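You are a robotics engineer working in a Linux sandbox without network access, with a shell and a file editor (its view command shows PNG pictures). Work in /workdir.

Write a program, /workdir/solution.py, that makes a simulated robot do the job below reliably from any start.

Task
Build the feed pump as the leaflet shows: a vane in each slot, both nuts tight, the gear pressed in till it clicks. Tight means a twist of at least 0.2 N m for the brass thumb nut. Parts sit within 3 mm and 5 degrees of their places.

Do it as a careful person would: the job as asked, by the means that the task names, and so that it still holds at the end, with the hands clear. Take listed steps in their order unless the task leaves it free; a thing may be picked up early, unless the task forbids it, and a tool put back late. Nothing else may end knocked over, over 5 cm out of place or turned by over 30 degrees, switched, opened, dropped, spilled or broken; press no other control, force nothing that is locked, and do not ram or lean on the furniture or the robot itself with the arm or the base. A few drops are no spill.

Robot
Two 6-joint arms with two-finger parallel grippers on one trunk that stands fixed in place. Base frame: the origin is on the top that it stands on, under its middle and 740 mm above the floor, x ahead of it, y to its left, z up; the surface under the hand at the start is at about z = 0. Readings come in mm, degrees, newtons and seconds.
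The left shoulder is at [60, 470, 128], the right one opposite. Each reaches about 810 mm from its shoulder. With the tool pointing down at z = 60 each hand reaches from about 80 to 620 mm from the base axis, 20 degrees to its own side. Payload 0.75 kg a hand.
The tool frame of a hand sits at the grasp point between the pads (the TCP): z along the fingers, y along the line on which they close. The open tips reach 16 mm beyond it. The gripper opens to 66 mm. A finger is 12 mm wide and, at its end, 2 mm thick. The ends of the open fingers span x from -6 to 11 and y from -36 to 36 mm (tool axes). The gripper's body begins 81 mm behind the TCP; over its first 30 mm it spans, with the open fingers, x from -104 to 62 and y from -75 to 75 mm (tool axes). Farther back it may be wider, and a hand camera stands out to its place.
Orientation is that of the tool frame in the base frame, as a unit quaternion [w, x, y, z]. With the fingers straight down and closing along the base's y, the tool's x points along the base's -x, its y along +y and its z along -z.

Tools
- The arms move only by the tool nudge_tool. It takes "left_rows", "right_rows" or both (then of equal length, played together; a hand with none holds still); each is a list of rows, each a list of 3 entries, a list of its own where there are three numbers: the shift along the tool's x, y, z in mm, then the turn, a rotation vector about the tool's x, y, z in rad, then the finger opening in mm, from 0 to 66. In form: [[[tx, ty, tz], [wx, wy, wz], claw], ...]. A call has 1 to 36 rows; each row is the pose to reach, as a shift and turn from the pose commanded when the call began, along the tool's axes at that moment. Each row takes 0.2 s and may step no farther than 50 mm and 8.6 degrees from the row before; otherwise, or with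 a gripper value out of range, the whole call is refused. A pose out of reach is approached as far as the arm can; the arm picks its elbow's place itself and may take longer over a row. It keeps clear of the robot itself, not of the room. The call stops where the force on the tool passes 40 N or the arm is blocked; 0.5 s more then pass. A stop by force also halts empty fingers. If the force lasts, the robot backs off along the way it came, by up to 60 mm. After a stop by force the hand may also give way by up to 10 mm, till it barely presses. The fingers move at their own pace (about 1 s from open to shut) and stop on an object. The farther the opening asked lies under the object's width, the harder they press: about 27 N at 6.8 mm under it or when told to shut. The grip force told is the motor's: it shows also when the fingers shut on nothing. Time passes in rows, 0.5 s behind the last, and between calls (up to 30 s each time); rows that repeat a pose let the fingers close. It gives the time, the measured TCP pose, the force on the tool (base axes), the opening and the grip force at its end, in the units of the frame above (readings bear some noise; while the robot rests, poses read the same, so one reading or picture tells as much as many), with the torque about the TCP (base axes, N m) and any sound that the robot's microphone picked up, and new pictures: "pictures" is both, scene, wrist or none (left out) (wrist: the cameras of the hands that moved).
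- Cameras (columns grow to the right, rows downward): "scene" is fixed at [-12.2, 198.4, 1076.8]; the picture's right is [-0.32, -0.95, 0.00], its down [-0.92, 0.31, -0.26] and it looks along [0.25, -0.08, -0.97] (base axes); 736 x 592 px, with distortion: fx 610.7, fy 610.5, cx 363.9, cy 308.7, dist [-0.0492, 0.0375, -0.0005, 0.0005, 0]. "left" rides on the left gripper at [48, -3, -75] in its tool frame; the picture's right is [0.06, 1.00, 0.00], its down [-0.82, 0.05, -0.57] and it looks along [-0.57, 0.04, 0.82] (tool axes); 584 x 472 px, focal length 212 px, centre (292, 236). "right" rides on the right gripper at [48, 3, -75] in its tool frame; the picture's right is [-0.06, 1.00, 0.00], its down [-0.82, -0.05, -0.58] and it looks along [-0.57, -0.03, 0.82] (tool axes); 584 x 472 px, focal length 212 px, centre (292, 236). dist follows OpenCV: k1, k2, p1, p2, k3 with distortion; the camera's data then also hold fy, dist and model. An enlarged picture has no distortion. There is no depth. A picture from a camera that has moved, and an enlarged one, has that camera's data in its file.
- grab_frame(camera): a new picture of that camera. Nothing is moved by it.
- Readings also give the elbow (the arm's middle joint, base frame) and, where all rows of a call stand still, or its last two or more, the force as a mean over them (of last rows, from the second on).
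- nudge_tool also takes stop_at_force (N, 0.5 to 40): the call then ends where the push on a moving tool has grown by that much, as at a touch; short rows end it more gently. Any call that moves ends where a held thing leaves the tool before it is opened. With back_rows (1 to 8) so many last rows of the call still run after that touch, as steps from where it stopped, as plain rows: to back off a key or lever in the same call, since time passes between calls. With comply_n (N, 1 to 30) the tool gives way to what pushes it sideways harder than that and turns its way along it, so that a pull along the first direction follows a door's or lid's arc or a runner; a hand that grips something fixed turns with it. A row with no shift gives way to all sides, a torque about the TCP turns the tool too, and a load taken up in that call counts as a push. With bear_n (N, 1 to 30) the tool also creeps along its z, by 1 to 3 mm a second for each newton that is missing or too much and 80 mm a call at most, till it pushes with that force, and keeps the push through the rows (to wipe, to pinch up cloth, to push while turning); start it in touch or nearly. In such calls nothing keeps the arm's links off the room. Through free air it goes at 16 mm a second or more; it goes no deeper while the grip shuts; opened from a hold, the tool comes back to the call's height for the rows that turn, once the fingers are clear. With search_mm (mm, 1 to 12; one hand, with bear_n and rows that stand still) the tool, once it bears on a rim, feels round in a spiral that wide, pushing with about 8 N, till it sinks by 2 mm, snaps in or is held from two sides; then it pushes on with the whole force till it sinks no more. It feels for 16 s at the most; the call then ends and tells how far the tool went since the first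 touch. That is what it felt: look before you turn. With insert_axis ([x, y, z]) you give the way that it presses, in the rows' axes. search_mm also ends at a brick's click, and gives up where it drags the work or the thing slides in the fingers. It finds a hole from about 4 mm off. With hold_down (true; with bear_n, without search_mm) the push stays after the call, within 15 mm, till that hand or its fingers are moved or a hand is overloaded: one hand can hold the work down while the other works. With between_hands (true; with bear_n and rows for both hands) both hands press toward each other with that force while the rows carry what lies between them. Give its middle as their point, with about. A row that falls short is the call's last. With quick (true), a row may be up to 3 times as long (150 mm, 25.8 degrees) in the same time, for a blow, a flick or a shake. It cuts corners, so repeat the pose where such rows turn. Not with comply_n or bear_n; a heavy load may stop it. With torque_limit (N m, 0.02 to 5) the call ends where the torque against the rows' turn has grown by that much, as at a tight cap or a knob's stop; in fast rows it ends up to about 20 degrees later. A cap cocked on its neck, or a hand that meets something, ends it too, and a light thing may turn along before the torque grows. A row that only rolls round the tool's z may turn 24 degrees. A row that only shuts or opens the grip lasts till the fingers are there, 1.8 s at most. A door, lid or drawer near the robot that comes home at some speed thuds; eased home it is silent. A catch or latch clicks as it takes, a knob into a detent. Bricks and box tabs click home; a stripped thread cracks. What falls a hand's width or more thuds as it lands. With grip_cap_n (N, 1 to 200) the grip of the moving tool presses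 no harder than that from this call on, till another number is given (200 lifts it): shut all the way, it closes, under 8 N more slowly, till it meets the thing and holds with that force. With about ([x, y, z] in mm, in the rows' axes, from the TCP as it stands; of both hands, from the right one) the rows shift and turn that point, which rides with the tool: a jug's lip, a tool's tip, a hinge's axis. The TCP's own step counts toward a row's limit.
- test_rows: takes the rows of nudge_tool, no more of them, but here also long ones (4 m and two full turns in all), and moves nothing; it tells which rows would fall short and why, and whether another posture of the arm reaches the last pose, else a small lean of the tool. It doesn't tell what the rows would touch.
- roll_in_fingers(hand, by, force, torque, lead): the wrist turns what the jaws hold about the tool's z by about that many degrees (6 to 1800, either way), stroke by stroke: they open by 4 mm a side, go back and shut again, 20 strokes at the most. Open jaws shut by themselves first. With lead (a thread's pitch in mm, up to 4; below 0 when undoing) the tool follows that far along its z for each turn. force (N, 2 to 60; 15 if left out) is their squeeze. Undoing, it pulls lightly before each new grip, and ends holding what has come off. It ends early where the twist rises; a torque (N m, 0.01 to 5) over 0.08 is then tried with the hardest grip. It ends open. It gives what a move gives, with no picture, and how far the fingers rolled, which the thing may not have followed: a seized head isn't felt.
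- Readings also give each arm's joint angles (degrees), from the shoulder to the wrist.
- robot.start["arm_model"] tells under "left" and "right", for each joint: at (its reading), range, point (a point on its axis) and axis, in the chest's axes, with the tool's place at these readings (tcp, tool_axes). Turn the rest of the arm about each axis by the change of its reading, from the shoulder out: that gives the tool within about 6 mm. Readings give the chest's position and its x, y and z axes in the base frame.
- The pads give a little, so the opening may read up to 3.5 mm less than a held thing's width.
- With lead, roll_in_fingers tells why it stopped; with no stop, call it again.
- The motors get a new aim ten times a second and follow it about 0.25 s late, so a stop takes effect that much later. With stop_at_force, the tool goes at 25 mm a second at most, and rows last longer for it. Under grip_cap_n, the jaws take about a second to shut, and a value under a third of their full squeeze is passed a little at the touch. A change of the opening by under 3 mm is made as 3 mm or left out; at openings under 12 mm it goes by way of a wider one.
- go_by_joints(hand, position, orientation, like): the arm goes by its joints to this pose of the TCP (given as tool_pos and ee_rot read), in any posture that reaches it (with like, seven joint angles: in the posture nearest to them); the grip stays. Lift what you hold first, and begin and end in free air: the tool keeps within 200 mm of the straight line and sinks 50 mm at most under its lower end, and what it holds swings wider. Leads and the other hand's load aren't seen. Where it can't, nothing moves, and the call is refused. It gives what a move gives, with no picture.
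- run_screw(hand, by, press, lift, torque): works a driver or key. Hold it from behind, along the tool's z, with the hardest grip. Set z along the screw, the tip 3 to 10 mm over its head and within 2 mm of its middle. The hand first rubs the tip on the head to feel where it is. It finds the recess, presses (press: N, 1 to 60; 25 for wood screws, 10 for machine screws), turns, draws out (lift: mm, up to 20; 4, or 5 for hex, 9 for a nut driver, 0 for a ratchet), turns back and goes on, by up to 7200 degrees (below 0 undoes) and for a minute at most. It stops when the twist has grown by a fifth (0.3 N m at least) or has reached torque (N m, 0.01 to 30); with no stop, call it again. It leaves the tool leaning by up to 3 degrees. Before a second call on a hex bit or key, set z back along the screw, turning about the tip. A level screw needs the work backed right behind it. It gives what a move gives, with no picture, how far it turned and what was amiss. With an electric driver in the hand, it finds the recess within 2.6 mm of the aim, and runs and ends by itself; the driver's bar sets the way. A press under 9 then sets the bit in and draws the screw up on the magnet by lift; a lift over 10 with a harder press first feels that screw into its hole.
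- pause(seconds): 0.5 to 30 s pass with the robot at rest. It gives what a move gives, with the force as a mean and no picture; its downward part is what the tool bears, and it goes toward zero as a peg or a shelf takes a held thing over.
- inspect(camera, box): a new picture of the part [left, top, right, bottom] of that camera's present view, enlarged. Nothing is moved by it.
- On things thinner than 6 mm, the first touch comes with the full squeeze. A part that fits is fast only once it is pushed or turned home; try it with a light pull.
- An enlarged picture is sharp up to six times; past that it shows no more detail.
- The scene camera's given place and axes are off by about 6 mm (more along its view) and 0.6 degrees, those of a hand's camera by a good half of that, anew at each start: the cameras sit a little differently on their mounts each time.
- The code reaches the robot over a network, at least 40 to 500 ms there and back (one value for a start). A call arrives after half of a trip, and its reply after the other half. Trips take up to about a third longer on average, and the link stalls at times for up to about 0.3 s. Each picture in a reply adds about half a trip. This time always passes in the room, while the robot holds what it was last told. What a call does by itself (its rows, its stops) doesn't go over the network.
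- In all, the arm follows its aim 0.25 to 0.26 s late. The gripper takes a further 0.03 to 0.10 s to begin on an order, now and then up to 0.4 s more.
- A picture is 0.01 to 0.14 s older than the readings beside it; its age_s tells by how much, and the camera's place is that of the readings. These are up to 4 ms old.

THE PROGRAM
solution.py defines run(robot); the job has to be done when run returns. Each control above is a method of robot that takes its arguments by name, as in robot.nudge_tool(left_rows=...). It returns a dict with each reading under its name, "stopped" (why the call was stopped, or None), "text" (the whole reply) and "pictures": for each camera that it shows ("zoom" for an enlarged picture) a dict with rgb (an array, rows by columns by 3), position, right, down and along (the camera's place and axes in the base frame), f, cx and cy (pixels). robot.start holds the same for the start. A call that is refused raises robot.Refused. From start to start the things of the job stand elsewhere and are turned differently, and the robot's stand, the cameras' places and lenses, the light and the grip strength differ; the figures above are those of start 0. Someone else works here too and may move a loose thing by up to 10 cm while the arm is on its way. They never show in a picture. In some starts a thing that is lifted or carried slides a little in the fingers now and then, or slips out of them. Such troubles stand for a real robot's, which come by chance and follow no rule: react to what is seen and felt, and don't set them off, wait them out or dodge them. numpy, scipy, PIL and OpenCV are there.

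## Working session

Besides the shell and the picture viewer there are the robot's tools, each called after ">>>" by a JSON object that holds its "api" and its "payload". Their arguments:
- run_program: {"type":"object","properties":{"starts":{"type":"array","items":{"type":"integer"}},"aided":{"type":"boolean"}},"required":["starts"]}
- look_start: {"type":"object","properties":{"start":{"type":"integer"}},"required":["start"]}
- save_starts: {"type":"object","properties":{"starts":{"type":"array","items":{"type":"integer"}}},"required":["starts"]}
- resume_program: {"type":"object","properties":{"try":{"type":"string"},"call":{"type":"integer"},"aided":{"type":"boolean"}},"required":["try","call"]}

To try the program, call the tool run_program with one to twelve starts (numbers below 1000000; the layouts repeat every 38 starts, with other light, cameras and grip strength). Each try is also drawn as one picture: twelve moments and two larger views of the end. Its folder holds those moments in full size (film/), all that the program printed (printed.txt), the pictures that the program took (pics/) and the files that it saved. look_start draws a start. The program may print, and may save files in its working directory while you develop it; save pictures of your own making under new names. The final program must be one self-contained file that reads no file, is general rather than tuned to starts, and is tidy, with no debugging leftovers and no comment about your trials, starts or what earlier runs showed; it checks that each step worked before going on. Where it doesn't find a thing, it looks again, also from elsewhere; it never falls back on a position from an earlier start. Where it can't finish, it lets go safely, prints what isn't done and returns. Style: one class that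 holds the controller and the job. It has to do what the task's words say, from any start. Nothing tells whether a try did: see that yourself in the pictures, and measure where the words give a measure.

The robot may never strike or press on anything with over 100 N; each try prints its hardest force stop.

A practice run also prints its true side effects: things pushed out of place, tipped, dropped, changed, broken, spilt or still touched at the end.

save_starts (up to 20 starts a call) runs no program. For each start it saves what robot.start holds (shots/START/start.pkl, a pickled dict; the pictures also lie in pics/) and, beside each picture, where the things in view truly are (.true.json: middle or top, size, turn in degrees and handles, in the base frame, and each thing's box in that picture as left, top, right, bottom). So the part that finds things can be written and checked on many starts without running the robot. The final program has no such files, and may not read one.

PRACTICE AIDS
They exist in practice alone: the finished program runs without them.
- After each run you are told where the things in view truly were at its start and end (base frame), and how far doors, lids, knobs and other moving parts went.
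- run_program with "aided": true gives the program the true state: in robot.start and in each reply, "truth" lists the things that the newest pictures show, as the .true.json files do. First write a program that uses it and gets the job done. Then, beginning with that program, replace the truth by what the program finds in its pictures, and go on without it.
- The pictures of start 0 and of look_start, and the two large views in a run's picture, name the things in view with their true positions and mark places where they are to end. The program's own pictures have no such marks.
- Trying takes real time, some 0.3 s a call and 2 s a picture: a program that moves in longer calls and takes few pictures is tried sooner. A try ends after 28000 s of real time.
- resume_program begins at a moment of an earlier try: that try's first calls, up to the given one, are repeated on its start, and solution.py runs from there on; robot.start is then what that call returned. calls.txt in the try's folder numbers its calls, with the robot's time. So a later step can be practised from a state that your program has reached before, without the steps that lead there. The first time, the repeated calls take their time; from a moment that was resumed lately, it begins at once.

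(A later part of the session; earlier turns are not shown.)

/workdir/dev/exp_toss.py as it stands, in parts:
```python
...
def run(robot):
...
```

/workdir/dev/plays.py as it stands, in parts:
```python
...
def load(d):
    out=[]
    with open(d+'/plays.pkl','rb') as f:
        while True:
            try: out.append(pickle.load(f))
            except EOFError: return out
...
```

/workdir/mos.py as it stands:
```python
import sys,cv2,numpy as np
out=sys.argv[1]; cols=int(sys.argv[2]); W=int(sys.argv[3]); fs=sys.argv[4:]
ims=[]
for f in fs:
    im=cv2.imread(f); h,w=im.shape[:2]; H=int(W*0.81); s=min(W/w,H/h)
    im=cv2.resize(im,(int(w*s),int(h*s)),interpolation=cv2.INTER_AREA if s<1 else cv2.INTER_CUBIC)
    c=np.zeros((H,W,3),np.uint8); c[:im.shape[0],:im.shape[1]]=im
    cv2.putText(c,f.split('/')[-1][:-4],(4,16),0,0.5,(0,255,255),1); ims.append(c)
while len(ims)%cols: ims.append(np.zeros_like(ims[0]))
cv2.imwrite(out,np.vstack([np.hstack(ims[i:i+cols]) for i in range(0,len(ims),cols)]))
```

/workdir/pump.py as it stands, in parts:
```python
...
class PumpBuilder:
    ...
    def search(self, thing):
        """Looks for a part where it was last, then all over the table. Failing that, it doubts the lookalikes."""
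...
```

>>> {"api": "run_program", "payload": {"starts": [207,208,211,213,214,215,217,218], "aided": true}}

```text
start 207: the program ran to its end; ended at 1658 s after 872 calls; force stops 0; side effects: none; picture: runs/047_start207/film.png
truly, at the start (base frame, mm): feed pump block middle [190.0, 36.0, 41.0], turned 103.0 degrees; bronze wear plate middle [412.0, 308.0, 15.0], turned -75.0 degrees; pump liner middle [280.0, 281.0, 10.0], turned -93.0 degrees; pump rotor middle [290.0, 96.0, 20.0], turned -53.0 degrees; pump vane middle [417.0, 141.0, 10.0], turned -153.0 degrees; pump vane middle [375.0, 128.0, 10.0], turned -139.0 degrees; pump vane middle [280.0, -213.0, 10.0], turned 129.0 degrees; pump vane middle [418.0, 97.0, 10.0], turned 66.0 degrees; pump cover middle [124.0, 221.0, 5.0], turned 147.0 degrees; brass thumb nut middle [328.0, 15.0, 8.0], turned -3.0 degrees; brass thumb nut middle [67.0, -58.0, 8.0], turned 71.0 degrees; drive gear middle [301.0, 175.0, 21.0], turned -28.0 degrees; shaft rack middle [370.0, -100.0, 13.0], turned -90.0 degrees; vane rack middle [290.0, -100.0, 6.0], turned -90.0 degrees; plate rest middle [412.0, 308.0, 6.0], turned -75.0 degrees; leaflet middle [613.0, 183.0, 133.0], turned -100.0 degrees
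truly, at the end (base frame, mm): feed pump block middle [190.0, 36.0, 41.0], turned 103.0 degrees; bronze wear plate middle [412.0, 308.0, 15.0], turned -75.0 degrees; pump liner middle [280.0, 281.0, 10.0], turned -93.0 degrees; pump rotor middle [312.0, 526.0, 20.0], turned 56.0 degrees; pump vane middle [417.0, 141.0, 10.0], turned -153.0 degrees; pump vane middle [375.0, 128.0, 10.0], turned -139.0 degrees; pump vane middle [280.0, -213.0, 10.0], turned 129.0 degrees; pump vane middle [418.0, 97.0, 10.0], turned 66.0 degrees; pump cover middle [124.0, 221.0, 5.0], turned 147.0 degrees; brass thumb nut middle [417.0, 573.0, 8.0], turned -22.0 degrees; brass thumb nut middle [350.0, 458.0, 8.0], turned 13.0 degrees; drive gear middle [309.0, 422.0, 21.0], turned -88.0 degrees; scrap tray middle [275.0, -515.0, 13.0], turned -90.0 degrees; sooty nozzle middle [275.0, -700.0, 121.0], turned -90.0 degrees; leaflet middle [569.0, -700.0, 133.0], turned -90.0 degrees; plate rest middle [412.0, 308.0, 6.0], turned -75.0 degrees
Setback: the fingers did not get hold of the nut
Setback: the fingers did not get hold of the nut
Setback: the nut is not where it was
Setback: the gear is not where it was
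Setback: the gear is not where it was
Setback: the gear is not where it was
Setback: the nut is not where it was

start 208: the program ran to its end; ended at 1790 s after 851 calls; force stops 0; side effects: none; picture: runs/047_start208/film.png
truly, at the start (base frame, mm): feed pump block middle [271.0, 39.0, 41.0], turned 74.0 degrees; bronze wear plate middle [407.0, 199.0, 15.0], turned -73.0 degrees; pump liner middle [286.0, 263.0, 10.0], turned -33.0 degrees; pump rotor middle [76.0, -163.0, 20.0], turned -123.0 degrees; pump vane middle [247.0, -88.0, 10.0], turned 41.0 degrees; pump vane middle [388.0, 84.0, 10.0], turned 103.0 degrees; pump vane middle [361.0, -3.0, 10.0], turned 104.0 degrees; pump vane middle [483.0, -33.0, 10.0], turned -7.0 degrees; pump cover middle [145.0, 296.0, 5.0], turned 132.0 degrees; brass thumb nut middle [344.0, -321.0, 8.0], turned -51.0 degrees; brass thumb nut middle [397.0, 23.0, 8.0], turned 10.0 degrees; drive gear middle [144.0, -138.0, 21.0], turned -78.0 degrees; shaft rack middle [370.0, -150.0, 13.0], turned -90.0 degrees; vane rack middle [290.0, -150.0, 6.0], turned -90.0 degrees; plate rest middle [407.0, 199.0, 6.0], turned -73.0 degrees; leaflet middle [619.0, 118.0, 133.0], turned -85.0 degrees
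truly, at the end (base frame, mm): feed pump block middle [271.0, 39.0, 41.0], turned 74.0 degrees; bronze wear plate middle [407.0, 199.0, 15.0], turned -73.0 degrees; pump liner middle [286.0, 262.0, 10.0], turned -33.0 degrees; pump rotor middle [9.0, -192.0, 20.0], turned -11.0 degrees; pump vane middle [247.0, -88.0, 10.0], turned 41.0 degrees; pump vane middle [388.0, 84.0, 10.0], turned 103.0 degrees; pump vane middle [361.0, -3.0, 10.0], turned 104.0 degrees; pump vane middle [483.0, -33.0, 10.0], turned -7.0 degrees; pump cover middle [145.0, 296.0, 5.0], turned 132.0 degrees; brass thumb nut middle [40.0, 212.0, 13.0], turned -167.0 degrees; brass thumb nut middle [303.0, 457.0, 8.0], turned 42.0 degrees; drive gear middle [161.0, 85.0, 21.0], turned -102.0 degrees; scrap tray middle [275.0, -565.0, 13.0], turned -90.0 degrees; plate rest middle [407.0, 199.0, 6.0], turned -73.0 degrees; shaft rack middle [370.0, -150.0, 13.0], turned -90.0 degrees; vane rack middle [290.0, -150.0, 6.0], turned -90.0 degrees
Setback: the rotor is not where it was
Setback: no toss
Setback: the rotor is not where it was
Setback: the gear is not where it was
Setback: the gear is not where it was
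Setback: the rotor is not where it was

start 211: the program ran to its end; ended at 1668 s after 880 calls; force stops 0; side effects: none; picture: runs/047_start211/film.png
truly, at the start (base frame, mm): feed pump block middle [248.0, 341.0, 41.0], turned 52.0 degrees; bronze wear plate middle [429.0, 390.0, 15.0], turned -122.0 degrees; pump liner middle [401.0, 252.0, 10.0], turned -58.0 degrees; pump rotor middle [159.0, -10.0, 20.0], turned 69.0 degrees; pump vane middle [358.0, -84.0, 10.0], turned -79.0 degrees; pump vane middle [331.0, -114.0, 10.0], turned 75.0 degrees; pump vane middle [460.0, 122.0, 10.0], turned -31.0 degrees; pump cover middle [314.0, 536.0, 5.0], turned 150.0 degrees; brass thumb nut middle [119.0, 146.0, 8.0], turned 74.0 degrees; brass thumb nut middle [41.0, 153.0, 8.0], turned -67.0 degrees; drive gear middle [225.0, -44.0, 21.0], turned -142.0 degrees; sooty nozzle middle [275.0, -550.0, 121.0], turned -90.0 degrees; leaflet middle [569.0, -550.0, 133.0], turned -90.0 degrees; scrap tray middle [275.0, -365.0, 13.0], turned -90.0 degrees; new nozzle middle [275.0, -700.0, 27.0], turned -90.0 degrees; plate rest middle [429.0, 390.0, 6.0], turned -122.0 degrees
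truly, at the end (base frame, mm): feed pump block middle [248.0, 341.0, 41.0], turned 52.0 degrees; bronze wear plate middle [429.0, 390.0, 15.0], turned -122.0 degrees; pump liner middle [401.0, 252.0, 10.0], turned -58.0 degrees; pump rotor middle [37.0, 58.0, 20.0], turned -168.0 degrees; pump vane middle [358.0, -84.0, 10.0], turned -79.0 degrees; pump vane middle [331.0, -114.0, 10.0], turned 75.0 degrees; pump vane middle [460.0, 122.0, 10.0], turned -31.0 degrees; pump cover middle [314.0, 536.0, 5.0], turned 150.0 degrees; brass thumb nut middle [360.0, 239.0, 13.0], turned 36.0 degrees; brass thumb nut middle [495.0, 637.0, 8.0], turned 14.0 degrees; drive gear middle [125.0, 208.0, 13.0], turned -110.0 degrees; sooty nozzle middle [275.0, -550.0, 121.0], turned -90.0 degrees; scrap tray middle [275.0, -365.0, 13.0], turned -90.0 degrees; leaflet middle [569.0, -550.0, 133.0], turned -90.0 degrees; vane rack middle [290.0, 50.0, 6.0], turned -90.0 degrees; new nozzle middle [275.0, -700.0, 27.0], turned -90.0 degrees
Setback: the fingers did not get hold of the rotor
Setback: the nut is not where it was
Setback: the rotor is not where it was
Setback: the fingers did not get hold of the nut
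Setback: the rotor is not where it was
Setback: the fingers did not get hold of the nut
Setback: the nut slipped out

start 213: the program ran to its end; ended at 1766 s after 829 calls; force stops 0; side effects: none; picture: runs/047_start213/film.png
truly, at the start (base frame, mm): feed pump block middle [334.0, 86.0, 41.0], turned -95.0 degrees; bronze wear plate middle [334.0, 245.0, 15.0], turned -88.0 degrees; pump liner middle [201.0, 343.0, 10.0], turned 31.0 degrees; pump rotor middle [439.0, -216.0, 20.0], turned -77.0 degrees; pump vane middle [132.0, -92.0, 10.0], turned 0.0 degrees; pump vane middle [431.0, -23.0, 10.0], turned 135.0 degrees; pump vane middle [250.0, -46.0, 10.0], turned -11.0 degrees; pump vane middle [436.0, 6.0, 10.0], turned 16.0 degrees; pump cover middle [93.0, 112.0, 5.0], turned -141.0 degrees; brass thumb nut middle [254.0, 172.0, 8.0], turned 82.0 degrees; brass thumb nut middle [217.0, -107.0, 8.0], turned 70.0 degrees; drive gear middle [438.0, 158.0, 21.0], turned 68.0 degrees; shaft rack middle [370.0, -150.0, 13.0], turned -90.0 degrees; plate rest middle [334.0, 245.0, 6.0], turned -88.0 degrees; vane rack middle [290.0, -150.0, 6.0], turned -90.0 degrees; leaflet middle [617.0, -23.0, 133.0], turned -89.0 degrees
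truly, at the end (base frame, mm): feed pump block middle [334.0, 86.0, 41.0], turned -95.0 degrees; bronze wear plate middle [334.0, 245.0, 15.0], turned -88.0 degrees; pump liner middle [201.0, 343.0, 10.0], turned 31.0 degrees; pump rotor middle [316.0, 577.0, 20.0], turned -87.0 degrees; pump vane middle [132.0, -92.0, 10.0], turned 0.0 degrees; pump vane middle [431.0, -23.0, 10.0], turned 135.0 degrees; pump vane middle [250.0, -46.0, 10.0], turned -11.0 degrees; pump vane middle [436.0, 6.0, 10.0], turned 16.0 degrees; pump cover middle [93.0, 116.0, 5.0], turned -143.0 degrees; brass thumb nut middle [242.0, 634.0, 11.0], turned -59.0 degrees; brass thumb nut middle [681.0, 284.0, 8.0], turned -47.0 degrees; drive gear middle [476.0, 350.0, 21.0], turned -52.0 degrees; scrap tray middle [275.0, -565.0, 13.0], turned -90.0 degrees; sooty nozzle middle [275.0, -750.0, 121.0], turned -90.0 degrees; vane rack middle [290.0, -150.0, 6.0], turned -90.0 degrees; shaft rack middle [370.0, -150.0, 13.0], turned -90.0 degrees
Setback: the nut is not where it was
Setback: the nut slipped out

start 214: the program ran to its end; ended at 892 s after 484 calls; force stops 0; side effects: none; picture: runs/047_start214/film.png
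truly, at the start (base frame, mm): feed pump block middle [335.0, 131.0, 41.0], turned 127.0 degrees; bronze wear plate middle [360.0, 294.0, 15.0], turned -109.0 degrees; pump liner middle [224.0, 363.0, 10.0], turned -121.0 degrees; pump rotor middle [166.0, -175.0, 20.0], turned 106.0 degrees; pump vane middle [341.0, 0.0, 10.0], turned 142.0 degrees; pump vane middle [214.0, 120.0, 10.0], turned -89.0 degrees; pump vane middle [296.0, 7.0, 10.0], turned 103.0 degrees; pump vane middle [434.0, -161.0, 10.0], turned 58.0 degrees; pump cover middle [151.0, 240.0, 5.0], turned -147.0 degrees; brass thumb nut middle [175.0, 11.0, 8.0], turned -43.0 degrees; brass thumb nut middle [552.0, -112.0, 8.0], turned 116.0 degrees; drive gear middle [116.0, -8.0, 21.0], turned 33.0 degrees; shaft rack middle [370.0, -100.0, 13.0], turned -90.0 degrees; vane rack middle [290.0, -100.0, 6.0], turned -90.0 degrees; plate rest middle [360.0, 294.0, 6.0], turned -109.0 degrees; leaflet middle [561.0, 198.0, 133.0], turned -93.0 degrees
truly, at the end (base frame, mm): 
Setback: the gear is not where it was
Setback: no toss
Setback: no toss
Setback: no toss
Setback: no toss
Setback: no toss

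start 215: the program ran to its end; ended at 1340 s after 748 calls; force stops 0; side effects: none; picture: runs/047_start215/film.png
truly, at the start (base frame, mm): feed pump block middle [128.0, 239.0, 41.0], turned 171.0 degrees; bronze wear plate middle [412.0, 187.0, 15.0], turned -96.0 degrees; pump liner middle [231.0, 118.0, 10.0], turned 57.0 degrees; pump rotor middle [247.0, -6.0, 20.0], turned -67.0 degrees; pump vane middle [173.0, -8.0, 10.0], turned 144.0 degrees; pump vane middle [251.0, -185.0, 10.0], turned 120.0 degrees; pump vane middle [318.0, -53.0, 10.0], turned -147.0 degrees; pump vane middle [350.0, -1.0, 10.0], turned -164.0 degrees; pump cover middle [181.0, 351.0, 5.0], turned 26.0 degrees; brass thumb nut middle [354.0, -276.0, 8.0], turned -101.0 degrees; brass thumb nut middle [186.0, -187.0, 8.0], turned -154.0 degrees; drive gear middle [422.0, -41.0, 21.0], turned -94.0 degrees; vane rack middle [290.0, -150.0, 6.0], turned -90.0 degrees; shaft rack middle [370.0, -150.0, 13.0], turned -90.0 degrees; plate rest middle [412.0, 187.0, 6.0], turned -96.0 degrees; leaflet middle [597.0, 135.0, 133.0], turned -86.0 degrees
truly, at the end (base frame, mm): feed pump block middle [128.0, 239.0, 41.0], turned 171.0 degrees; bronze wear plate middle [412.0, 187.0, 15.0], turned -96.0 degrees; pump liner middle [231.0, 118.0, 10.0], turned 57.0 degrees; pump rotor middle [234.0, 604.0, 20.0], turned 52.0 degrees; pump vane middle [173.0, -8.0, 10.0], turned 144.0 degrees; pump vane middle [251.0, -185.0, 10.0], turned 120.0 degrees; pump vane middle [318.0, -53.0, 10.0], turned -147.0 degrees; pump vane middle [350.0, -1.0, 10.0], turned -164.0 degrees; pump cover middle [181.0, 351.0, 5.0], turned 26.0 degrees; brass thumb nut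 middle [94.0, -134.0, 8.0], turned 135.0 degrees; brass thumb nut middle [377.0, 375.0, 13.0], turned -15.0 degrees; drive gear middle [337.0, 361.0, 21.0], turned -33.0 degrees; plate rest middle [412.0, 187.0, 6.0], turned -96.0 degrees; scrap tray middle [275.0, -565.0, 13.0], turned -90.0 degrees; leaflet middle [597.0, 135.0, 133.0], turned -86.0 degrees; vane rack middle [290.0, -150.0, 6.0], turned -90.0 degrees
Setback: the nut is not where it was
Setback: the gear is not where it was
Setback: no toss
Setback: no toss
Setback: no toss
Setback: no toss
Setback: the nut slipped out
Setback: the rotor slipped out
Setback: the gear is not where it was
Setback: the rotor is not where it was
Setback: the rotor is not where it was
Setback: the nut slipped out
Setback: the gear slipped out

start 217: the program ran to its end; ended at 1662 s after 914 calls; force stops 0; side effects: vp nut1 on the floor; picture: runs/047_start217/film.png
truly, at the start (base frame, mm): feed pump block middle [163.0, 43.0, 41.0], turned 73.0 degrees; bronze wear plate middle [306.0, 266.0, 15.0], turned -128.0 degrees; pump liner middle [165.0, 217.0, 10.0], turned 16.0 degrees; pump rotor middle [122.0, -175.0, 20.0], turned -45.0 degrees; pump vane middle [83.0, -44.0, 10.0], turned 129.0 degrees; pump vane middle [419.0, -69.0, 10.0], turned -7.0 degrees; pump vane middle [182.0, -141.0, 10.0], turned -76.0 degrees; pump vane middle [288.0, -11.0, 10.0], turned -146.0 degrees; pump cover middle [361.0, 83.0, 5.0], turned -19.0 degrees; brass thumb nut middle [480.0, 95.0, 8.0], turned 173.0 degrees; brass thumb nut middle [304.0, 171.0, 8.0], turned 44.0 degrees; drive gear middle [279.0, 42.0, 21.0], turned -168.0 degrees; shaft rack middle [370.0, -150.0, 13.0], turned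 -90.0 degrees; vane rack middle [290.0, -150.0, 6.0], turned -90.0 degrees; plate rest middle [306.0, 266.0, 6.0], turned -128.0 degrees; leaflet middle [626.0, 76.0, 133.0], turned -92.0 degrees
truly, at the end (base frame, mm): feed pump block middle [163.0, 43.0, 41.0], turned 73.0 degrees; bronze wear plate middle [306.0, 266.0, 15.0], turned -128.0 degrees; pump liner middle [165.0, 217.0, 10.0], turned 16.0 degrees; pump rotor middle [-44.0, -159.0, 20.0], turned -156.0 degrees; pump vane middle [83.0, -44.0, 10.0], turned 129.0 degrees; pump vane middle [419.0, -69.0, 10.0], turned -7.0 degrees; pump vane middle [182.0, -141.0, 10.0], turned -76.0 degrees; pump vane middle [288.0, -11.0, 10.0], turned -146.0 degrees; pump cover middle [361.0, 83.0, 5.0], turned -19.0 degrees; brass thumb nut middle [434.0, 390.0, 8.0], turned 88.0 degrees; brass thumb nut middle [-319.0, 3309.0, -727.0], turned 107.0 degrees; drive gear middle [59.0, -182.0, 21.0], turned 34.0 degrees; scrap tray middle [275.0, -565.0, 13.0], turned -90.0 degrees; plate rest middle [306.0, 266.0, 6.0], turned -128.0 degrees; vane rack middle [290.0, -150.0, 6.0], turned -90.0 degrees; shaft rack middle [370.0, -150.0, 13.0], turned -90.0 degrees
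Setback: the gear is not where it was
Setback: the rotor is not where it was
Setback: the rotor is not where it was
Setback: no toss
Setback: the rotor is not where it was
Setback: the nut slipped out
Setback: the gear is not where it was

start 218: the program ran to its end; ended at 1662 s after 870 calls; force stops 0; side effects: none; picture: runs/047_start218/film.png
truly, at the start (base frame, mm): feed pump block middle [352.0, 85.0, 41.0], turned 176.0 degrees; bronze wear plate middle [374.0, 332.0, 15.0], turned -77.0 degrees; pump liner middle [151.0, 187.0, 10.0], turned -153.0 degrees; pump rotor middle [219.0, -107.0, 20.0], turned -55.0 degrees; pump vane middle [449.0, -12.0, 10.0], turned 13.0 degrees; pump vane middle [40.0, -68.0, 10.0], turned 128.0 degrees; pump vane middle [306.0, 20.0, 10.0], turned -118.0 degrees; pump vane middle [229.0, -13.0, 10.0], turned 111.0 degrees; pump cover middle [252.0, 422.0, 5.0], turned 134.0 degrees; brass thumb nut middle [90.0, 1.0, 8.0], turned 16.0 degrees; brass thumb nut middle [448.0, -58.0, 8.0], turned 142.0 degrees; drive gear middle [155.0, 101.0, 21.0], turned -103.0 degrees; shaft rack middle [370.0, -100.0, 13.0], turned -90.0 degrees; vane rack middle [290.0, -100.0, 6.0], turned -90.0 degrees; plate rest middle [374.0, 332.0, 6.0], turned -77.0 degrees; leaflet middle [611.0, 12.0, 133.0], turned -95.0 degrees
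truly, at the end (base frame, mm): feed pump block middle [352.0, 85.0, 41.0], turned 176.0 degrees; bronze wear plate middle [374.0, 332.0, 15.0], turned -77.0 degrees; pump liner middle [151.0, 187.0, 10.0], turned -153.0 degrees; pump rotor middle [220.0, 112.0, 20.0], turned -84.0 degrees; pump vane middle [449.0, -12.0, 10.0], turned 13.0 degrees; pump vane middle [40.0, -68.0, 10.0], turned 128.0 degrees; pump vane middle [306.0, 20.0, 10.0], turned -118.0 degrees; pump vane middle [229.0, -13.0, 10.0], turned 111.0 degrees; pump cover middle [252.0, 422.0, 5.0], turned 134.0 degrees; brass thumb nut middle [563.0, 375.0, 8.0], turned 176.0 degrees; brass thumb nut middle [330.0, 578.0, 8.0], turned -44.0 degrees; drive gear middle [443.0, 535.0, 21.0], turned -140.0 degrees; scrap tray middle [275.0, -515.0, 13.0], turned -90.0 degrees; sooty nozzle middle [275.0, -700.0, 121.0], turned -90.0 degrees; plate rest middle [374.0, 332.0, 6.0], turned -77.0 degrees; leaflet middle [569.0, -700.0, 133.0], turned -90.0 degrees
Setback: the nut is not where it was
Setback: the nut is not where it was
Setback: the gear is not where it was
Setback: the gear is not where it was
Setback: the gear is not where it was
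```

```bash
cd /workdir && python - <<'E'
import glob,re
from collections import Counter
C=Counter()
for L in sorted(glob.glob('runs/047_*/log.txt')):
    cur=None
    for l in open(L):
        m=re.search(r'TOSSED (\w+) (None|\(\[(.*)\], (.*)\))',l)
        if m: cur=(m[1],None if m[2]=='None' else int(round(float(m[4])/10)*10))
        if 'CHECKPOINT' in l: cur=None
        m=re.search(r'LOOKED (\S+)',l)
        if m and cur: C[cur,m[1]]+=1
for k in sorted(C,key=str): print(k,C[k])
E
python - <<'E'
import pickle,glob
d=pickle.load(open(sorted(glob.glob('/workdir/runs/047_start207/id_*.pkl'))[-5],'rb'))
print({k:v for k,v in d.items() if k not in('png','free','spread','camera','seen')})
E
```

```text
(('gear', 0), 'gear') 15
(('gear', 180), 'False') 7
(('gear', 180), 'gear~2') 41
(('gear', 60), 'False') 5
(('gear', 60), 'gear~0') 30
(('gear', 90), 'False') 1
(('gear', 90), 'gear~1') 11
(('nut', 0), 'False') 10
(('nut', 0), 'nut') 75
(('nut', 0), 'nut~1') 2
(('nut', 130), 'False') 3
(('nut', 180), 'False') 12
(('nut', 180), 'nut') 5
(('nut', 180), 'nut~1') 3
(('nut', 180), 'nut~2') 107
(('nut', 40), 'nut~0') 15
(('nut', 90), 'False') 2
(('nut', 90), 'nut') 2
(('nut', 90), 'nut~0') 3
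(('nut', 90), 'nut~1') 17
(('rotor', 0), 'False') 3
(('rotor', 180), 'False') 12
(('rotor', 180), 'rotor~2') 3
(('rotor', 50), 'False') 1
(('rotor', 50), 'rotor~0') 2
(('rotor', 60), 'rotor~0') 1
(('rotor', 90), 'False') 3
(('rotor', 90), 'rotor~1') 6
{'f': 1269.7, 'centre': array([ 736.6, 1409.5]), 'truth': [{'name': 'feed pump block', 'centre': [190.0, 36.0, 41.0], 'size': [164.0, 72.0, 82.0], 'yaw': 103.0, 'tilt': 0, 'foot_top_z': [0.0, 82.0]}, {'name': 'bronze wear plate', 'centre': [412.0, 308.0, 15.0], 'size': [96.0, 56.0, 5.0], 'yaw': -75.0, 'tilt': 0, 'foot_top_z': [12.0, 17.0]}, {'name': 'pump liner', 'centre': [280.0, 281.0, 10.0], 'size': [96.0, 56.0, 20.0], 'yaw': -93.0, 'tilt': 0, 'foot_top_z': [0.0, 20.0]}, {'name': 'pump rotor', 'centre': [312.0, 526.0, 20.0], 'size': [42.0, 42.0, 39.0], 'yaw': 56.0, 'tilt': 180, 'foot_top_z': [0.0, 39.0]}, {'name': 'pump vane', 'centre': [417.0, 141.0, 10.0], 'size': [12.0, 5.0, 19.0], 'yaw': -153.0, 'tilt': 0, 'foot_top_z': [0.0, 19.0]}, {'name': 'pump vane', 'centre': [375.0, 128.0, 10.0], 'size': [12.0, 5.0, 19.0], 'yaw': -139.0, 'tilt': 0, 'foot_top_z': [0.0, 19.0]}, {'name': 'pump vane', 'centre': [280.0, -213.0, 10.0], 'size': [12.0, 5.0, 19.0], 'yaw': 129.0, 'tilt': 0, 'foot_top_z': [0.0, 19.0]}, {'name': 'pump vane', 'centre': [418.0, 97.0, 10.0], 'size': [12.0, 5.0, 19.0], 'yaw': 66.0, 'tilt': 0, 'foot_top_z': [0.0, 19.0]}, {'name': 'pump cover', 'centre': [124.0, 221.0, 5.0], 'size': [96.0, 56.0, 10.0], 'yaw': 147.0, 'tilt': 0, 'foot_top_z': [0.0, 10.0]}, {'name': 'brass thumb nut', 'centre': [417.0, 573.0, 8.0], 'size': [26.0, 26.0, 15.0], 'yaw': -22.0, 'tilt': 0, 'foot_top_z': [0.0, 15.0]}, {'name': 'brass thumb nut', 'centre': [350.0, 458.0, 8.0], 'size': [26.0, 26.0, 15.0], 'yaw': 13.0, 'tilt': 180, 'foot_top_z':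 [0.0, 15.0]}, {'name': 'drive gear', 'centre': [309.0, 422.0, 21.0], 'size': [35.0, 35.0, 42.0], 'yaw': -88.0, 'tilt': 180, 'foot_top_z': [0.0, 42.0]}, {'name': 'scrap tray', 'centre': [275.0, -515.0, 13.0], 'size': [130.0, 100.0, 25.0], 'yaw': -90.0, 'tilt': 0, 'foot_top_z': [0.0, 25.0]}, {'name': 'leaflet', 'centre': [569.0, -700.0, 133.0], 'size': [420.0, 193.0, 265.0], 'yaw': -90.0, 'tilt': 0, 'foot_top_z': [0.0, 265.0]}], 'kind': 'rotor', 'form': 7, 'fallen_too': True, 'result': None}
```

```bash
cd /workdir && python - <<'E'
import glob,re
for L in sorted(glob.glob('runs/047_*/log.txt')):
    cur=None; buf=[]
    for l in open(L):
        m=re.search(r'TOSSED (\w+) (None|\(\[(.*)\], (.*)\))',l)
        if m: cur=(m[1],None if m[2]=='None' else int(float(m[4])),m[3]); buf=[]
        if 'CHECKPOINT' in l: cur=None
        if re.search('finds|ident|enter',l): buf.append(l.strip())
        m=re.search(r'LOOKED (\S+)',l)
        if m and cur:
            exp={0:'',180:'~2',90:'~1'}.get(round(cur[1]/10)*10,'~0')
            if m[1]!=cur[0]+exp and not (cur[0]=='rotor' and cur[1]>170):
                print(L[14:17],cur,m[1]); import numpy as np
                p=np.array(cur[2].split(','),float)
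                for b in buf:
                    q=re.search(r'seen \S+ \[(.*)\]',b)
                    if 'finds' in b: print('      ',re.sub(r' t\d+ r\d+','',b)[:110])
                    elif q and np.linalg.norm(np.array(q[1].split(),float)[:2]-p[:2])<35: print('      ',re.sub(r' t\d+ r\d+','',b)[:170])
            buf=[]
E
```

```text
207 ('nut', 132, '329.0, 493.0, 15.0') False
       [215] finds l #117 ['rotor~2 0.73 a0.67']
       [216] finds l #119 ['nut~0 0.62 a0.71', 'nut~1 0.44 a0.39']
       [217]   ident nut -> None #120 ['nut~0 0.48/0.41', 'nut 0.35/0.25', 'nut~2 0.31/0.26'] seen 1.00 [324. 506.   9.]
       [218]   ident nut -> None #121 ['nut 0.27/0.21', 'nut~1 0.26/0.09', 'rotor~1 0.23/0.19'] seen 1.00 [323. 508.   1.]
207 ('nut', 132, '329.0, 493.0, 15.0') False
       [220] finds l #123 ['rotor 0.62 a0.78']
       [221] finds l #125 ['nut~0 0.65 a0.77', 'nut~1 0.51 a0.65']
       [222]   ident nut -> None #126 ['nut~0 0.49/0.44', 'nut~1 0.33/0.32', 'nut 0.32/0.28'] seen 1.00 [325. 505.  14.]
207 ('nut', 132, '329.0, 493.0, 15.0') False
       [225] finds l #129 ['rotor~2 0.72 a0.82']
       [226] finds l #131 ['nut~0 0.68 a0.72']
       [227]   ident nut -> None #132 ['nut~0 0.43/0.37', 'nut~1 0.38/0.34', 'nut 0.28/0.26'] seen 1.00 [325. 506.   7.]
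207 ('nut', 180, '347.0, 378.0, 8.0') nut
       [368] finds l #207 ['rotor~2 0.72 a0.99']
       [369] finds l #209 ['nut~2 0.79 a0.99']
       [370]   ident nut -> nut #210 ['nut 0.70/0.65', 'nut~2 0.69/0.64', 'nut~0 0.39/0.36'] seen 1.00 [343. 382.  -4.]
207 ('nut', 90, '382.0, 540.0, 13.0') nut~0
       [505] finds l #271 ['rotor~2 0.70 a0.76']
       [506] finds l #273 ['nut~0 0.77 a0.63']
       [507]   ident nut -> nut~0 #274 ['nut~0 0.75/0.60', 'nut~1 0.48/0.39', 'gear~1 0.37/0.22'] seen 1.00 [364. 558.   6.]
207 ('nut', 90, '382.0, 540.0, 13.0') nut~0
       [509] finds l #275 ['rotor~2 0.71 a0.98']
       [510] finds l #277 ['nut~0 0.70 a0.74', 'nut~1 0.43 a0.41']
       [511]   ident nut -> nut~0 #278 ['nut~0 0.72/0.61', 'nut 0.67/0.61', 'gear 0.38/0.33'] seen 1.00 [364. 558.   9.]
207 ('nut', 90, '382.0, 540.0, 13.0') nut~0
       [514] finds l #280 ['rotor~2 0.74 a0.90', 'rotor~0 0.53 a0.57']
       [516] finds l #283 ['nut~0 0.74 a0.71']
       [517]   ident nut -> nut~0 #284 ['nut~0 0.71/0.57', 'nut~1 0.47/0.35', 'nut 0.31/0.19'] seen 1.00 [363. 558.   7.]
207 ('nut', 90, '475.0, 377.0, 13.0') False
       [583] finds l #307 ['rotor~1 0.72 a0.48', 'rotor~2 0.67 a0.90', 'rotor~0 0.58 a0.48', 'rotor~0 0.47 a0.61']
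       [587] finds l #312 ['nut~1 0.69 a0.85', 'nut~1 0.68 a0.36', 'nut~0 0.47 a0.35', 'nut~1 0.44 a0.55']
       [588]   ident nut -> nut~1 #313 ['nut~1 0.66/0.53', 'nut~0 0.43/0.37', 'nut~2 0.27/0.18'] seen 1.00 [473. 388.  12.]
207 ('nut', 90, '475.0, 377.0, 13.0') nut
       [593] finds l #318 ['rotor~1 0.45 a0.60']
       [594] finds l #320 ['nut~1 0.66 a0.74', 'nut 0.67 a1.00', 'nut~1 0.51 a0.49']
207 ('nut', 90, '475.0, 377.0, 13.0') nut
       [599] finds l #325 ['rotor~1 0.48 a0.49']
       [600] finds l #327 ['nut 0.64 a0.98']
207 ('gear', 180, '309.0, 422.0, 21.0') False
       [628] finds l #339 ['rotor~2 0.46 a1.00']
       [629]   ident rotor -> None #340 ['gear~2 0.52/0.50', 'nut 0.24/0.21', 'gear 0.24/0.20'] seen 1.00 [305. 423.  47.]
       [629] finds l #341 ['gear~2 0.67 a0.98']
       [630]   ident gear -> None #342 ['gear~2 0.50/0.48', 'nut 0.23/0.22', 'gear 0.22/0.16'] seen 1.00 [306. 424.  49.]
208 ('nut', 90, '40.0, 212.0, 13.0') False
       [750] finds l #374 []
       [750] finds l #375 ['nut~1 0.55 a0.97']
       [751]   ident nut -> None #376 ['nut~1 0.42/0.30', 'nut 0.30/0.26', 'nut~0 0.27/0.22'] seen 1.00 [ 34. 219.  15.]
208 ('nut', 180, '399.0, 367.0, 8.0') nut
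       [788] finds l #394 ['rotor~0 0.62 a0.42', 'rotor~1 0.52 a0.47']
       [790] finds l #397 ['nut~2 0.73 a0.97']
       [791]   ident nut -> nut #398 ['nut 0.76/0.73', 'nut~2 0.65/0.62', 'nut~0 0.33/0.27'] seen 1.00 [396. 361.  -1.]
208 ('nut', 180, '352.0, 397.0, 8.0') nut
       [815] finds l #406 []
       [815] finds l #407 ['nut~2 0.66 a0.91', 'nut~1 0.45 a0.80']
       [816]   ident nut -> nut #408 ['nut 0.53/0.50', 'nut~2 0.52/0.49', 'nut~1 0.26/0.25'] seen 1.00 [348. 392.  -5.]
211 ('nut', 0, '101.0, 219.0, 8.0') nut~1
       [257] finds l #124 ['nut~1 0.69 a0.63', 'nut 0.70 a1.00']
       [259]   ident nut -> nut #126 ['nut 0.85/0.82', 'nut~2 0.41/0.40', 'nut~0 0.26/0.20'] seen 1.00 [108. 221.  -2.]
211 ('nut', 0, '101.0, 219.0, 8.0') False
       [261] finds l #127 []
211 ('nut', 0, '101.0, 219.0, 8.0') nut~1
       [263] finds l #129 ['nut~1 0.68 a0.63', 'nut~1 0.48 a0.64']
211 ('gear', 65, '255.0, 104.0, 13.0') False
       [289] finds l #136 ['gear~1 0.71 a0.44', 'gear~1 0.70 a0.62', 'gear~0 0.66 a0.60', 'gear~0 0.65 a0.73']
       [293]   ident gear -> gear~1 #140 ['gear~1 0.66/0.37', 'gear~0 0.59/0.53', 'rotor~1 0.54/0.25'] seen 1.00 [250. 107.  32.]
211 ('nut', 0, '116.0, 189.0, 8.0') False
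       [561] finds l #268 ['nut 0.70 a1.00', 'nut~1 0.49 a0.74', 'nut~0 0.48 a0.53', 'nut~1 0.45 a0.53']
       [562]   ident nut -> nut #269 ['nut 0.86/0.83', 'nut~2 0.53/0.48', 'nut~0 0.29/0.21'] seen 1.00 [124. 187.  -1.]
211 ('nut', 0, '116.0, 189.0, 8.0') False
       [567] finds l #273 ['nut~1 0.43 a0.37']
211 ('nut', 0, '116.0, 189.0, 8.0') False
       [570] finds l #276 ['nut~1 0.51 a0.75', 'nut~0 0.50 a0.59']
211 ('nut', 180, '94.0, 147.0, 8.0') nut~1
       [690] finds l #330 ['rotor 0.42 a0.77']
       [691] finds l #332 ['nut~2 0.69 a1.00', 'nut~0 0.53 a0.73', 'nut~2 0.48 a0.76']
       [692]   ident nut -> nut~2 #333 ['nut~2 0.73/0.64', 'nut 0.45/0.43', 'nut~0 0.45/0.43'] seen 1.00 [100. 147.  14.]
211 ('nut', 180, '94.0, 147.0, 8.0') False
       [696] finds l #336 ['rotor~2 0.71 a0.67', 'rotor~1 0.52 a0.35']
       [698] finds l #339 ['nut~1 0.51 a0.45', 'nut~0 0.49 a0.42']
211 ('nut', 180, '94.0, 147.0, 8.0') False
       [702] finds l #342 ['rotor~2 0.72 a0.66', 'rotor~1 0.47 a0.80']
       [704] finds l #345 ['nut~0 0.50 a0.54', 'nut~1 0.49 a0.50', 'nut~1 0.43 a0.44']
211 ('nut', 180, '157.0, 155.0, 8.0') nut~1
       [748] finds l #371 ['nut~1 0.77 a0.41', 'nut~2 0.70 a1.00', 'nut~1 0.55 a0.56']
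       [750]   ident nut -> nut~2 #373 ['nut~2 0.68/0.64', 'nut 0.48/0.45', 'gear 0.27/0.19'] seen 1.00 [163. 152.  14.]
211 ('nut', 180, '157.0, 155.0, 8.0') nut~1
       [753] finds l #375 ['nut~1 0.70 a0.69', 'nut~1 0.49 a0.49', 'nut~0 0.45 a0.51']
211 ('gear', 65, '31.0, 197.0, 13.0') False
       [840] finds l #408 ['gear~0 0.61 a0.97', 'nut~1 0.46 a0.64']
       [841]   ident gear -> None #409 ['gear~0 0.52/0.48', 'nut~0 0.34/0.26', 'nut 0.29/0.19'] seen 1.00 [ 17. 185.  10.]
       [842]   ident nut -> None #410 ['nut~1 0.33/0.17', 'nut~0 0.29/0.18', 'nut 0.24/0.20'] seen 1.00 [ 60. 205.   9.]
211 ('gear', 65, '125.0, 208.0, 13.0') False
       [877] finds l #423 ['gear~0 0.65 a1.00', 'nut~1 0.58 a0.96', 'gear~1 0.48 a0.98']
       [878]   ident gear -> None #424 ['gear~0 0.52/0.50', 'nut~1 0.40/0.21', 'nut~0 0.36/0.31'] seen 1.00 [152. 210.  11.]
213 ('rotor', 90, '251.0, 40.0, 21.0') False
       [97] finds r #69 ['rotor~1 0.68 a0.78', 'rotor~1 0.57 a0.93', 'rotor~0 0.55 a0.40', 'rotor~0 0.55 a0.41', 'rot
       [99]   ident rotor -> None #71 ['rotor~1 0.38/0.23', 'gear~1 0.28/0.14', 'nut~0 0.25/0.21'] seen 1.00 [234.  37.  18.]
213 ('nut', 0, '122.0, -8.0, 8.0') False
       [211] finds l #129 ['rotor~1 0.66 a0.84']
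       [212] finds l #131 ['nut 0.72 a0.98', 'nut~0 0.55 a0.72']
       [213]   ident nut -> nut #132 ['nut 0.75/0.73', 'nut~0 0.61/0.58', 'gear 0.44/0.39'] seen 1.00 [126.  -7.   4.]
213 ('nut', 0, '122.0, -8.0, 8.0') False
       [217] finds r #135 ['nut~1 0.46 a0.53', 'nut~1 0.43 a0.59']
213 ('nut', 0, '122.0, -8.0, 8.0') False
       [221] finds r #139 ['nut~1 0.53 a0.37']
213 ('rotor', 54, '393.0, 391.0, 17.0') False
       [326] finds l #173 ['rotor~0 0.52 a1.00', 'rotor~1 0.42 a0.58']
       [327]   ident rotor -> None #174 ['rotor~0 0.50/0.46', 'nut~1 0.36/0.24', 'gear~0 0.31/0.13'] seen 1.00 [394. 375.   6.]
213 ('nut', 180, '399.0, 465.0, 8.0') nut
       [441] finds l #221 ['nut~2 0.59 a0.90']
       [442]   ident nut -> nut #222 ['nut 0.54/0.49', 'nut~2 0.51/0.48', 'gear 0.26/0.22'] seen 1.00 [407. 464.  -1.]
213 ('nut', 180, '681.0, 284.0, 8.0') False
       [526] finds l #253 ['nut~1 0.74 a0.98', 'nut~0 0.60 a0.62', 'nut~0 0.48 a0.36']
       [527]   ident nut -> nut~2 #254 ['nut~2 0.72/0.64', 'nut~0 0.59/0.54', 'nut~1 0.54/0.51'] seen 1.00 [687. 281.  17.]
213 ('nut', 180, '681.0, 284.0, 8.0') False
       [531] finds l #257 ['nut~2 0.75 a0.99']
       [532]   ident nut -> nut~2 #258 ['nut~2 0.75/0.65', 'nut 0.51/0.46', 'nut~1 0.50/0.44'] seen 1.00 [687. 281.  17.]
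213 ('nut', 180, '681.0, 284.0, 8.0') False
       [534] finds l #259 ['nut~1 0.77 a0.99', 'nut~0 0.47 a0.59', 'nut~0 0.46 a0.40']
       [535]   ident nut -> nut~2 #260 ['nut~2 0.77/0.70', 'nut~0 0.56/0.55', 'nut~1 0.55/0.50'] seen 1.00 [686. 282.  16.]
213 ('gear', 65, '524.0, 359.0, 13.0') False
       [560] finds l #268 ['gear~0 0.68 a0.83', 'gear~0 0.49 a0.53', 'gear~0 0.50 a0.60', 'gear~0 0.47 a0.53']
       [561]   ident gear -> None #269 ['gear~0 0.52/0.40', 'gear 0.36/0.29', 'nut~0 0.32/0.22'] seen 1.00 [535. 341.  16.]
213 ('gear', 65, '524.0, 359.0, 13.0') False
       [566] finds l #274 ['gear~1 0.66 a0.43', 'gear~1 0.62 a0.38', 'gear~0 0.62 a0.99', 'gear~0 0.59 a0.53', 'gear~
       [569]   ident gear -> None #277 ['gear~0 0.52/0.48', 'nut 0.29/0.20', 'nut~1 0.28/0.27'] seen 1.00 [533. 335.  15.]
213 ('rotor', 90, '319.0, 491.0, 21.0') False
       [598] finds l #290 ['rotor~1 0.59 a0.82']
       [599]   ident rotor -> None #291 ['rotor~1 0.50/0.37', 'nut~1 0.46/0.32', 'rotor~0 0.22/0.10'] seen 1.00 [297. 517.  23.]
       [599] finds l #292 ['nut~0 0.45 a0.57']
213 ('rotor', 90, '319.0, 491.0, 21.0') False
       [602] finds l #294 ['rotor~1 0.67 a0.96']
       [603]   ident rotor -> None #295 ['rotor~1 0.51/0.33', 'nut 0.24/0.16', 'gear~1 0.24/0.20'] seen 1.00 [342. 480.  13.]
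       [603] finds l #296 ['nut~1 0.45 a0.42']
213 ('gear', 90, '481.0, 286.0, 18.0') False
       [667] finds l #325 []
       [667] finds l #326 ['gear~1 0.70 a0.79', 'gear~0 0.61 a0.60', 'gear~0 0.57 a0.52', 'gear~1 0.46 a0.43']
       [668]   ident gear -> None #327 ['gear~0 0.62/0.21', 'gear~1 0.55/0.52', 'nut~1 0.27/0.24'] seen 1.00 [454. 278.   8.]
213 ('gear', 180, '434.0, 314.0, 21.0') False
       [765] finds l #379 ['rotor~1 0.52 a0.66', 'rotor~2 0.43 a1.00']
       [767]   ident rotor -> None #381 ['gear~2 0.49/0.48', 'gear 0.24/0.19', 'nut~0 0.23/0.16'] seen 1.00 [441. 311.  45.]
       [767] finds l #382 ['gear~1 0.75 a0.63', 'gear~2 0.73 a0.98', 'gear~0 0.52 a0.58', 'gear~0 0.53 a0.75']
       [769]   ident gear -> None #384 ['gear~2 0.50/0.49', 'nut~0 0.24/0.17', 'nut~1 0.23/0.14'] seen 1.00 [442. 311.  42.]
213 ('gear', 180, '476.0, 350.0, 21.0') False
       [804] finds l #397 ['rotor~1 0.57 a0.35', 'rotor~0 0.59 a0.40', 'rotor~0 0.59 a0.39', 'rotor~2 0.45 a1.00']
       [808]   ident rotor -> None #401 ['gear~2 0.51/0.46', 'nut~1 0.26/0.22', 'nut 0.20/0.15'] seen 1.00 [484. 346.  44.]
       [808] finds l #402 ['gear~2 0.72 a0.93', 'gear~1 0.53 a0.43', 'gear~0 0.47 a0.59']
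       [809]   ident gear -> None #403 ['gear~2 0.50/0.46', 'nut~1 0.26/0.15', 'gear~0 0.21/0.19'] seen 1.00 [483. 345.  47.]
214 ('nut', 0, '175.0, 11.0, 8.0') False
       [312] finds l #153 ['gear~1 0.65 a0.58', 'nut~1 0.73 a0.48', 'nut~0 0.54 a0.66', 'nut~0 0.50 a0.43', 'nut~0 0.
214 ('nut', 0, '175.0, 11.0, 8.0') False
       [320] finds r #160 ['gear~0 0.71 a1.00', 'gear~0 0.71 a0.61', 'nut~1 0.68 a0.54', 'gear~0 0.58 a0.68', 'nut~1 
214 ('nut', 0, '175.0, 11.0, 8.0') False
       [332] finds l #171 ['nut~1 0.71 a0.39', 'nut~0 0.68 a0.41', 'nut~0 0.42 a0.50']
214 ('rotor', 0, '166.0, -175.0, 20.0') False
       [410] finds r #205 []
       [410] finds r #206 []
214 ('rotor', 0, '166.0, -175.0, 20.0') False
       [412] finds r #207 []
       [412] finds r #208 ['nut~1 0.46 a0.62']
214 ('rotor', 0, '166.0, -175.0, 20.0') False
       [415] finds r #211 ['rotor~0 0.73 a0.67', 'rotor~0 0.69 a0.55', 'rotor~0 0.51 a0.39']
       [418] finds r #215 ['nut~1 0.54 a0.40', 'nut~1 0.49 a0.73', 'nut~0 0.43 a0.45']
215 ('nut', 180, '84.0, -41.0, 8.0') False
       [142] finds l #76 ['nut~2 0.72 a1.00', 'gear~0 0.44 a0.94']
       [143]   ident nut -> nut~2 #77 ['nut~2 0.74/0.65', 'nut~0 0.51/0.46', 'nut 0.46/0.43'] seen 1.00 [ 80. -35.  24.]
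215 ('nut', 180, '84.0, -41.0, 8.0') nut
       [147] finds r #80 ['gear~0 0.73 a0.71', 'gear~0 0.71 a0.60', 'nut 0.67 a1.00', 'gear~1 0.47 a0.74', 'nut~1 0.4
215 ('nut', 180, '94.0, -134.0, 8.0') False
       [339] finds r #152 ['nut~2 0.65 a1.00', 'nut~1 0.56 a0.42', 'nut~1 0.42 a0.70']
       [340]   ident nut -> nut~2 #153 ['nut~2 0.75/0.65', 'nut 0.53/0.46', 'gear 0.38/0.38'] seen 1.00 [  89. -133.   15.]
215 ('nut', 180, '94.0, -134.0, 8.0') False
       [344] finds r #156 ['nut~0 0.54 a0.59', 'nut~1 0.46 a0.56']
215 ('gear', 180, '327.0, 464.0, 21.0') False
       [471] finds l #207 ['rotor~2 0.44 a1.00']
       [472]   ident rotor -> None #208 ['gear~2 0.48/0.46', 'nut~1 0.24/0.18', 'gear 0.24/0.18'] seen 1.00 [308. 473.  48.]
       [472] finds l #209 ['gear~2 0.71 a0.99', 'gear~0 0.64 a0.45', 'gear~0 0.52 a0.59']
       [473]   ident gear -> None #210 ['gear~2 0.50/0.49', 'gear~0 0.20/0.17', 'gear 0.20/0.16'] seen 1.00 [309. 475.  44.]
215 ('gear', 180, '360.0, 337.0, 21.0') False
       [554] finds l #258 ['rotor~0 0.52 a0.63', 'rotor~2 0.44 a1.00']
       [556]   ident rotor -> None #260 ['gear~2 0.49/0.47', 'gear 0.23/0.18', 'nut~1 0.23/0.12'] seen 1.00 [343. 349.  45.]
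       [556] finds l #261 ['gear~2 0.73 a1.00', 'nut~1 0.73 a0.43', 'gear~0 0.54 a0.63', 'nut~1 0.47 a0.67']
       [557]   ident gear -> None #262 ['gear~2 0.47/0.41', 'gear 0.21/0.17', 'rotor~2 0.20/0.14'] seen 1.00 [343. 349.  45.]
215 ('nut', 180, '474.0, 514.0, 8.0') False
       [605] finds l #291 ['rotor~1 0.62 a0.48', 'rotor~1 0.52 a0.37']
       [607] finds l #294 ['nut~2 0.72 a0.93']
       [608]   ident nut -> None #295 ['nut~2 0.67/0.55', 'nut 0.47/0.46', 'gear 0.30/0.23'] seen 0.92 [450. 529.  18.]
217 ('gear', 180, '83.0, -170.0, 21.0') False
       [228] finds r #124 ['gear~0 0.74 a0.79', 'gear~2 0.77 a1.00', 'gear~0 0.47 a0.56', 'gear~0 0.45 a0.47']
       [230]   ident gear -> None #126 ['gear~2 0.50/0.46', 'nut~1 0.23/0.17', 'nut 0.21/0.17'] seen 1.00 [  83. -173.   46.]
217 ('nut', 180, '394.0, 425.0, 8.0') False
       [303] finds l #148 ['nut~2 0.70 a0.90']
       [304]   ident nut -> nut~2 #149 ['nut~2 0.64/0.59', 'nut 0.61/0.59', 'nut~0 0.35/0.30'] seen 1.00 [401. 419.  21.]
217 ('nut', 180, '394.0, 425.0, 8.0') False
       [306] finds l #150 ['nut~1 0.46 a0.47']
217 ('nut', 180, '394.0, 425.0, 8.0') False
       [309] finds l #152 []
217 ('gear', 180, '49.0, -214.0, 21.0') False
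       [746] finds r #355 ['gear~0 0.63 a0.63', 'gear~0 0.61 a0.56', 'gear~0 0.60 a0.45', 'nut~0 0.58 a0.60', 'gear~0
```

```bash
cd /workdir && python - <<'E'
import glob,re,subprocess,pickle,numpy as np,cv2,os
KIND={'pump rotor':'rotor','brass thumb nut':'nut','drive gear':'gear'}
fs=[]
for p in sorted(glob.glob('runs/047_*/id_*.pkl')):
    d=pickle.load(open(p,'rb'))
    if d['result'] and d['result'].split('~')[0] in KIND.values():
        c=[(np.linalg.norm(d['seen'][:2,3]-t['centre'][:2]),KIND[t['name']],t['tilt']) for t in d['truth'] if t['name'] in KIND]
        m=min(c) if c else (999,)
        if m[0]>45 or m[1]!=d['result'].split('~')[0]:
            n=int(p[-8:-4]); l=[l for l in open(os.path.dirname(p)+'/log.txt') if l.startswith(f'[{n} ') and 'ident' in l][0]
            print(p[9:17],l.strip()[:150],m); k=int(re.search(r'#(\d+)',l)[1]); fs+=glob.glob(os.path.dirname(p)+f'/f{k:03d}_*')
subprocess.run(['python','/workdir/mos.py','/tmp/m.png','6','290']+fs[:30])
E
```

```text
start207 [331 t632 r665]   ident rotor -> gear #186 ['gear 0.76/0.67', 'nut 0.39/0.29', 'nut~2 0.29/0.21'] seen 1.00 [520. 614.   2.] (np.float64(47.20825034089436), 'gear', 0)
start207 [336 t642 r675]   ident rotor -> gear #190 ['gear 0.78/0.71', 'nut~2 0.35/0.25', 'nut~0 0.27/0.23'] seen 1.00 [522. 610.   2.] (np.float64(48.448257594204044), 'gear', 0)
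start211 [223 t411 r397]   ident gear -> gear~1 #106 ['gear~1 0.57/0.45', 'rotor~1 0.44/0.41', 'gear~0 0.44/0.14'] seen 1.00 [289.  74.  15.] (np.float64(139.82642513753152), 'gear', 180)
start211 [305 t560 r571]   ident gear -> gear~1 #150 ['gear~1 0.58/0.55', 'rotor~1 0.47/0.46', 'nut~1 0.44/0.33'] seen 1.00 [285.  74.  33.] (np.float64(49.09570745083288), 'gear', 65)
start214 [376 t676 r669]   ident rotor -> rotor #187 ['rotor 0.74/0.69', 'gear~0 0.40/0.11', 'rotor~0 0.28/0.20'] seen 1.00 [175.  42.  -3.] (np.float64(29.85854807920508), 'nut', 0)
start217 [427 t777 r809]   ident gear -> gear~0 #212 ['gear~0 0.56/0.51', 'nut 0.36/0.29', 'nut~1 0.36/0.29'] seen 1.00 [ -23. -158.    5.] (np.float64(20.762667893794298), 'rotor', 180)
```

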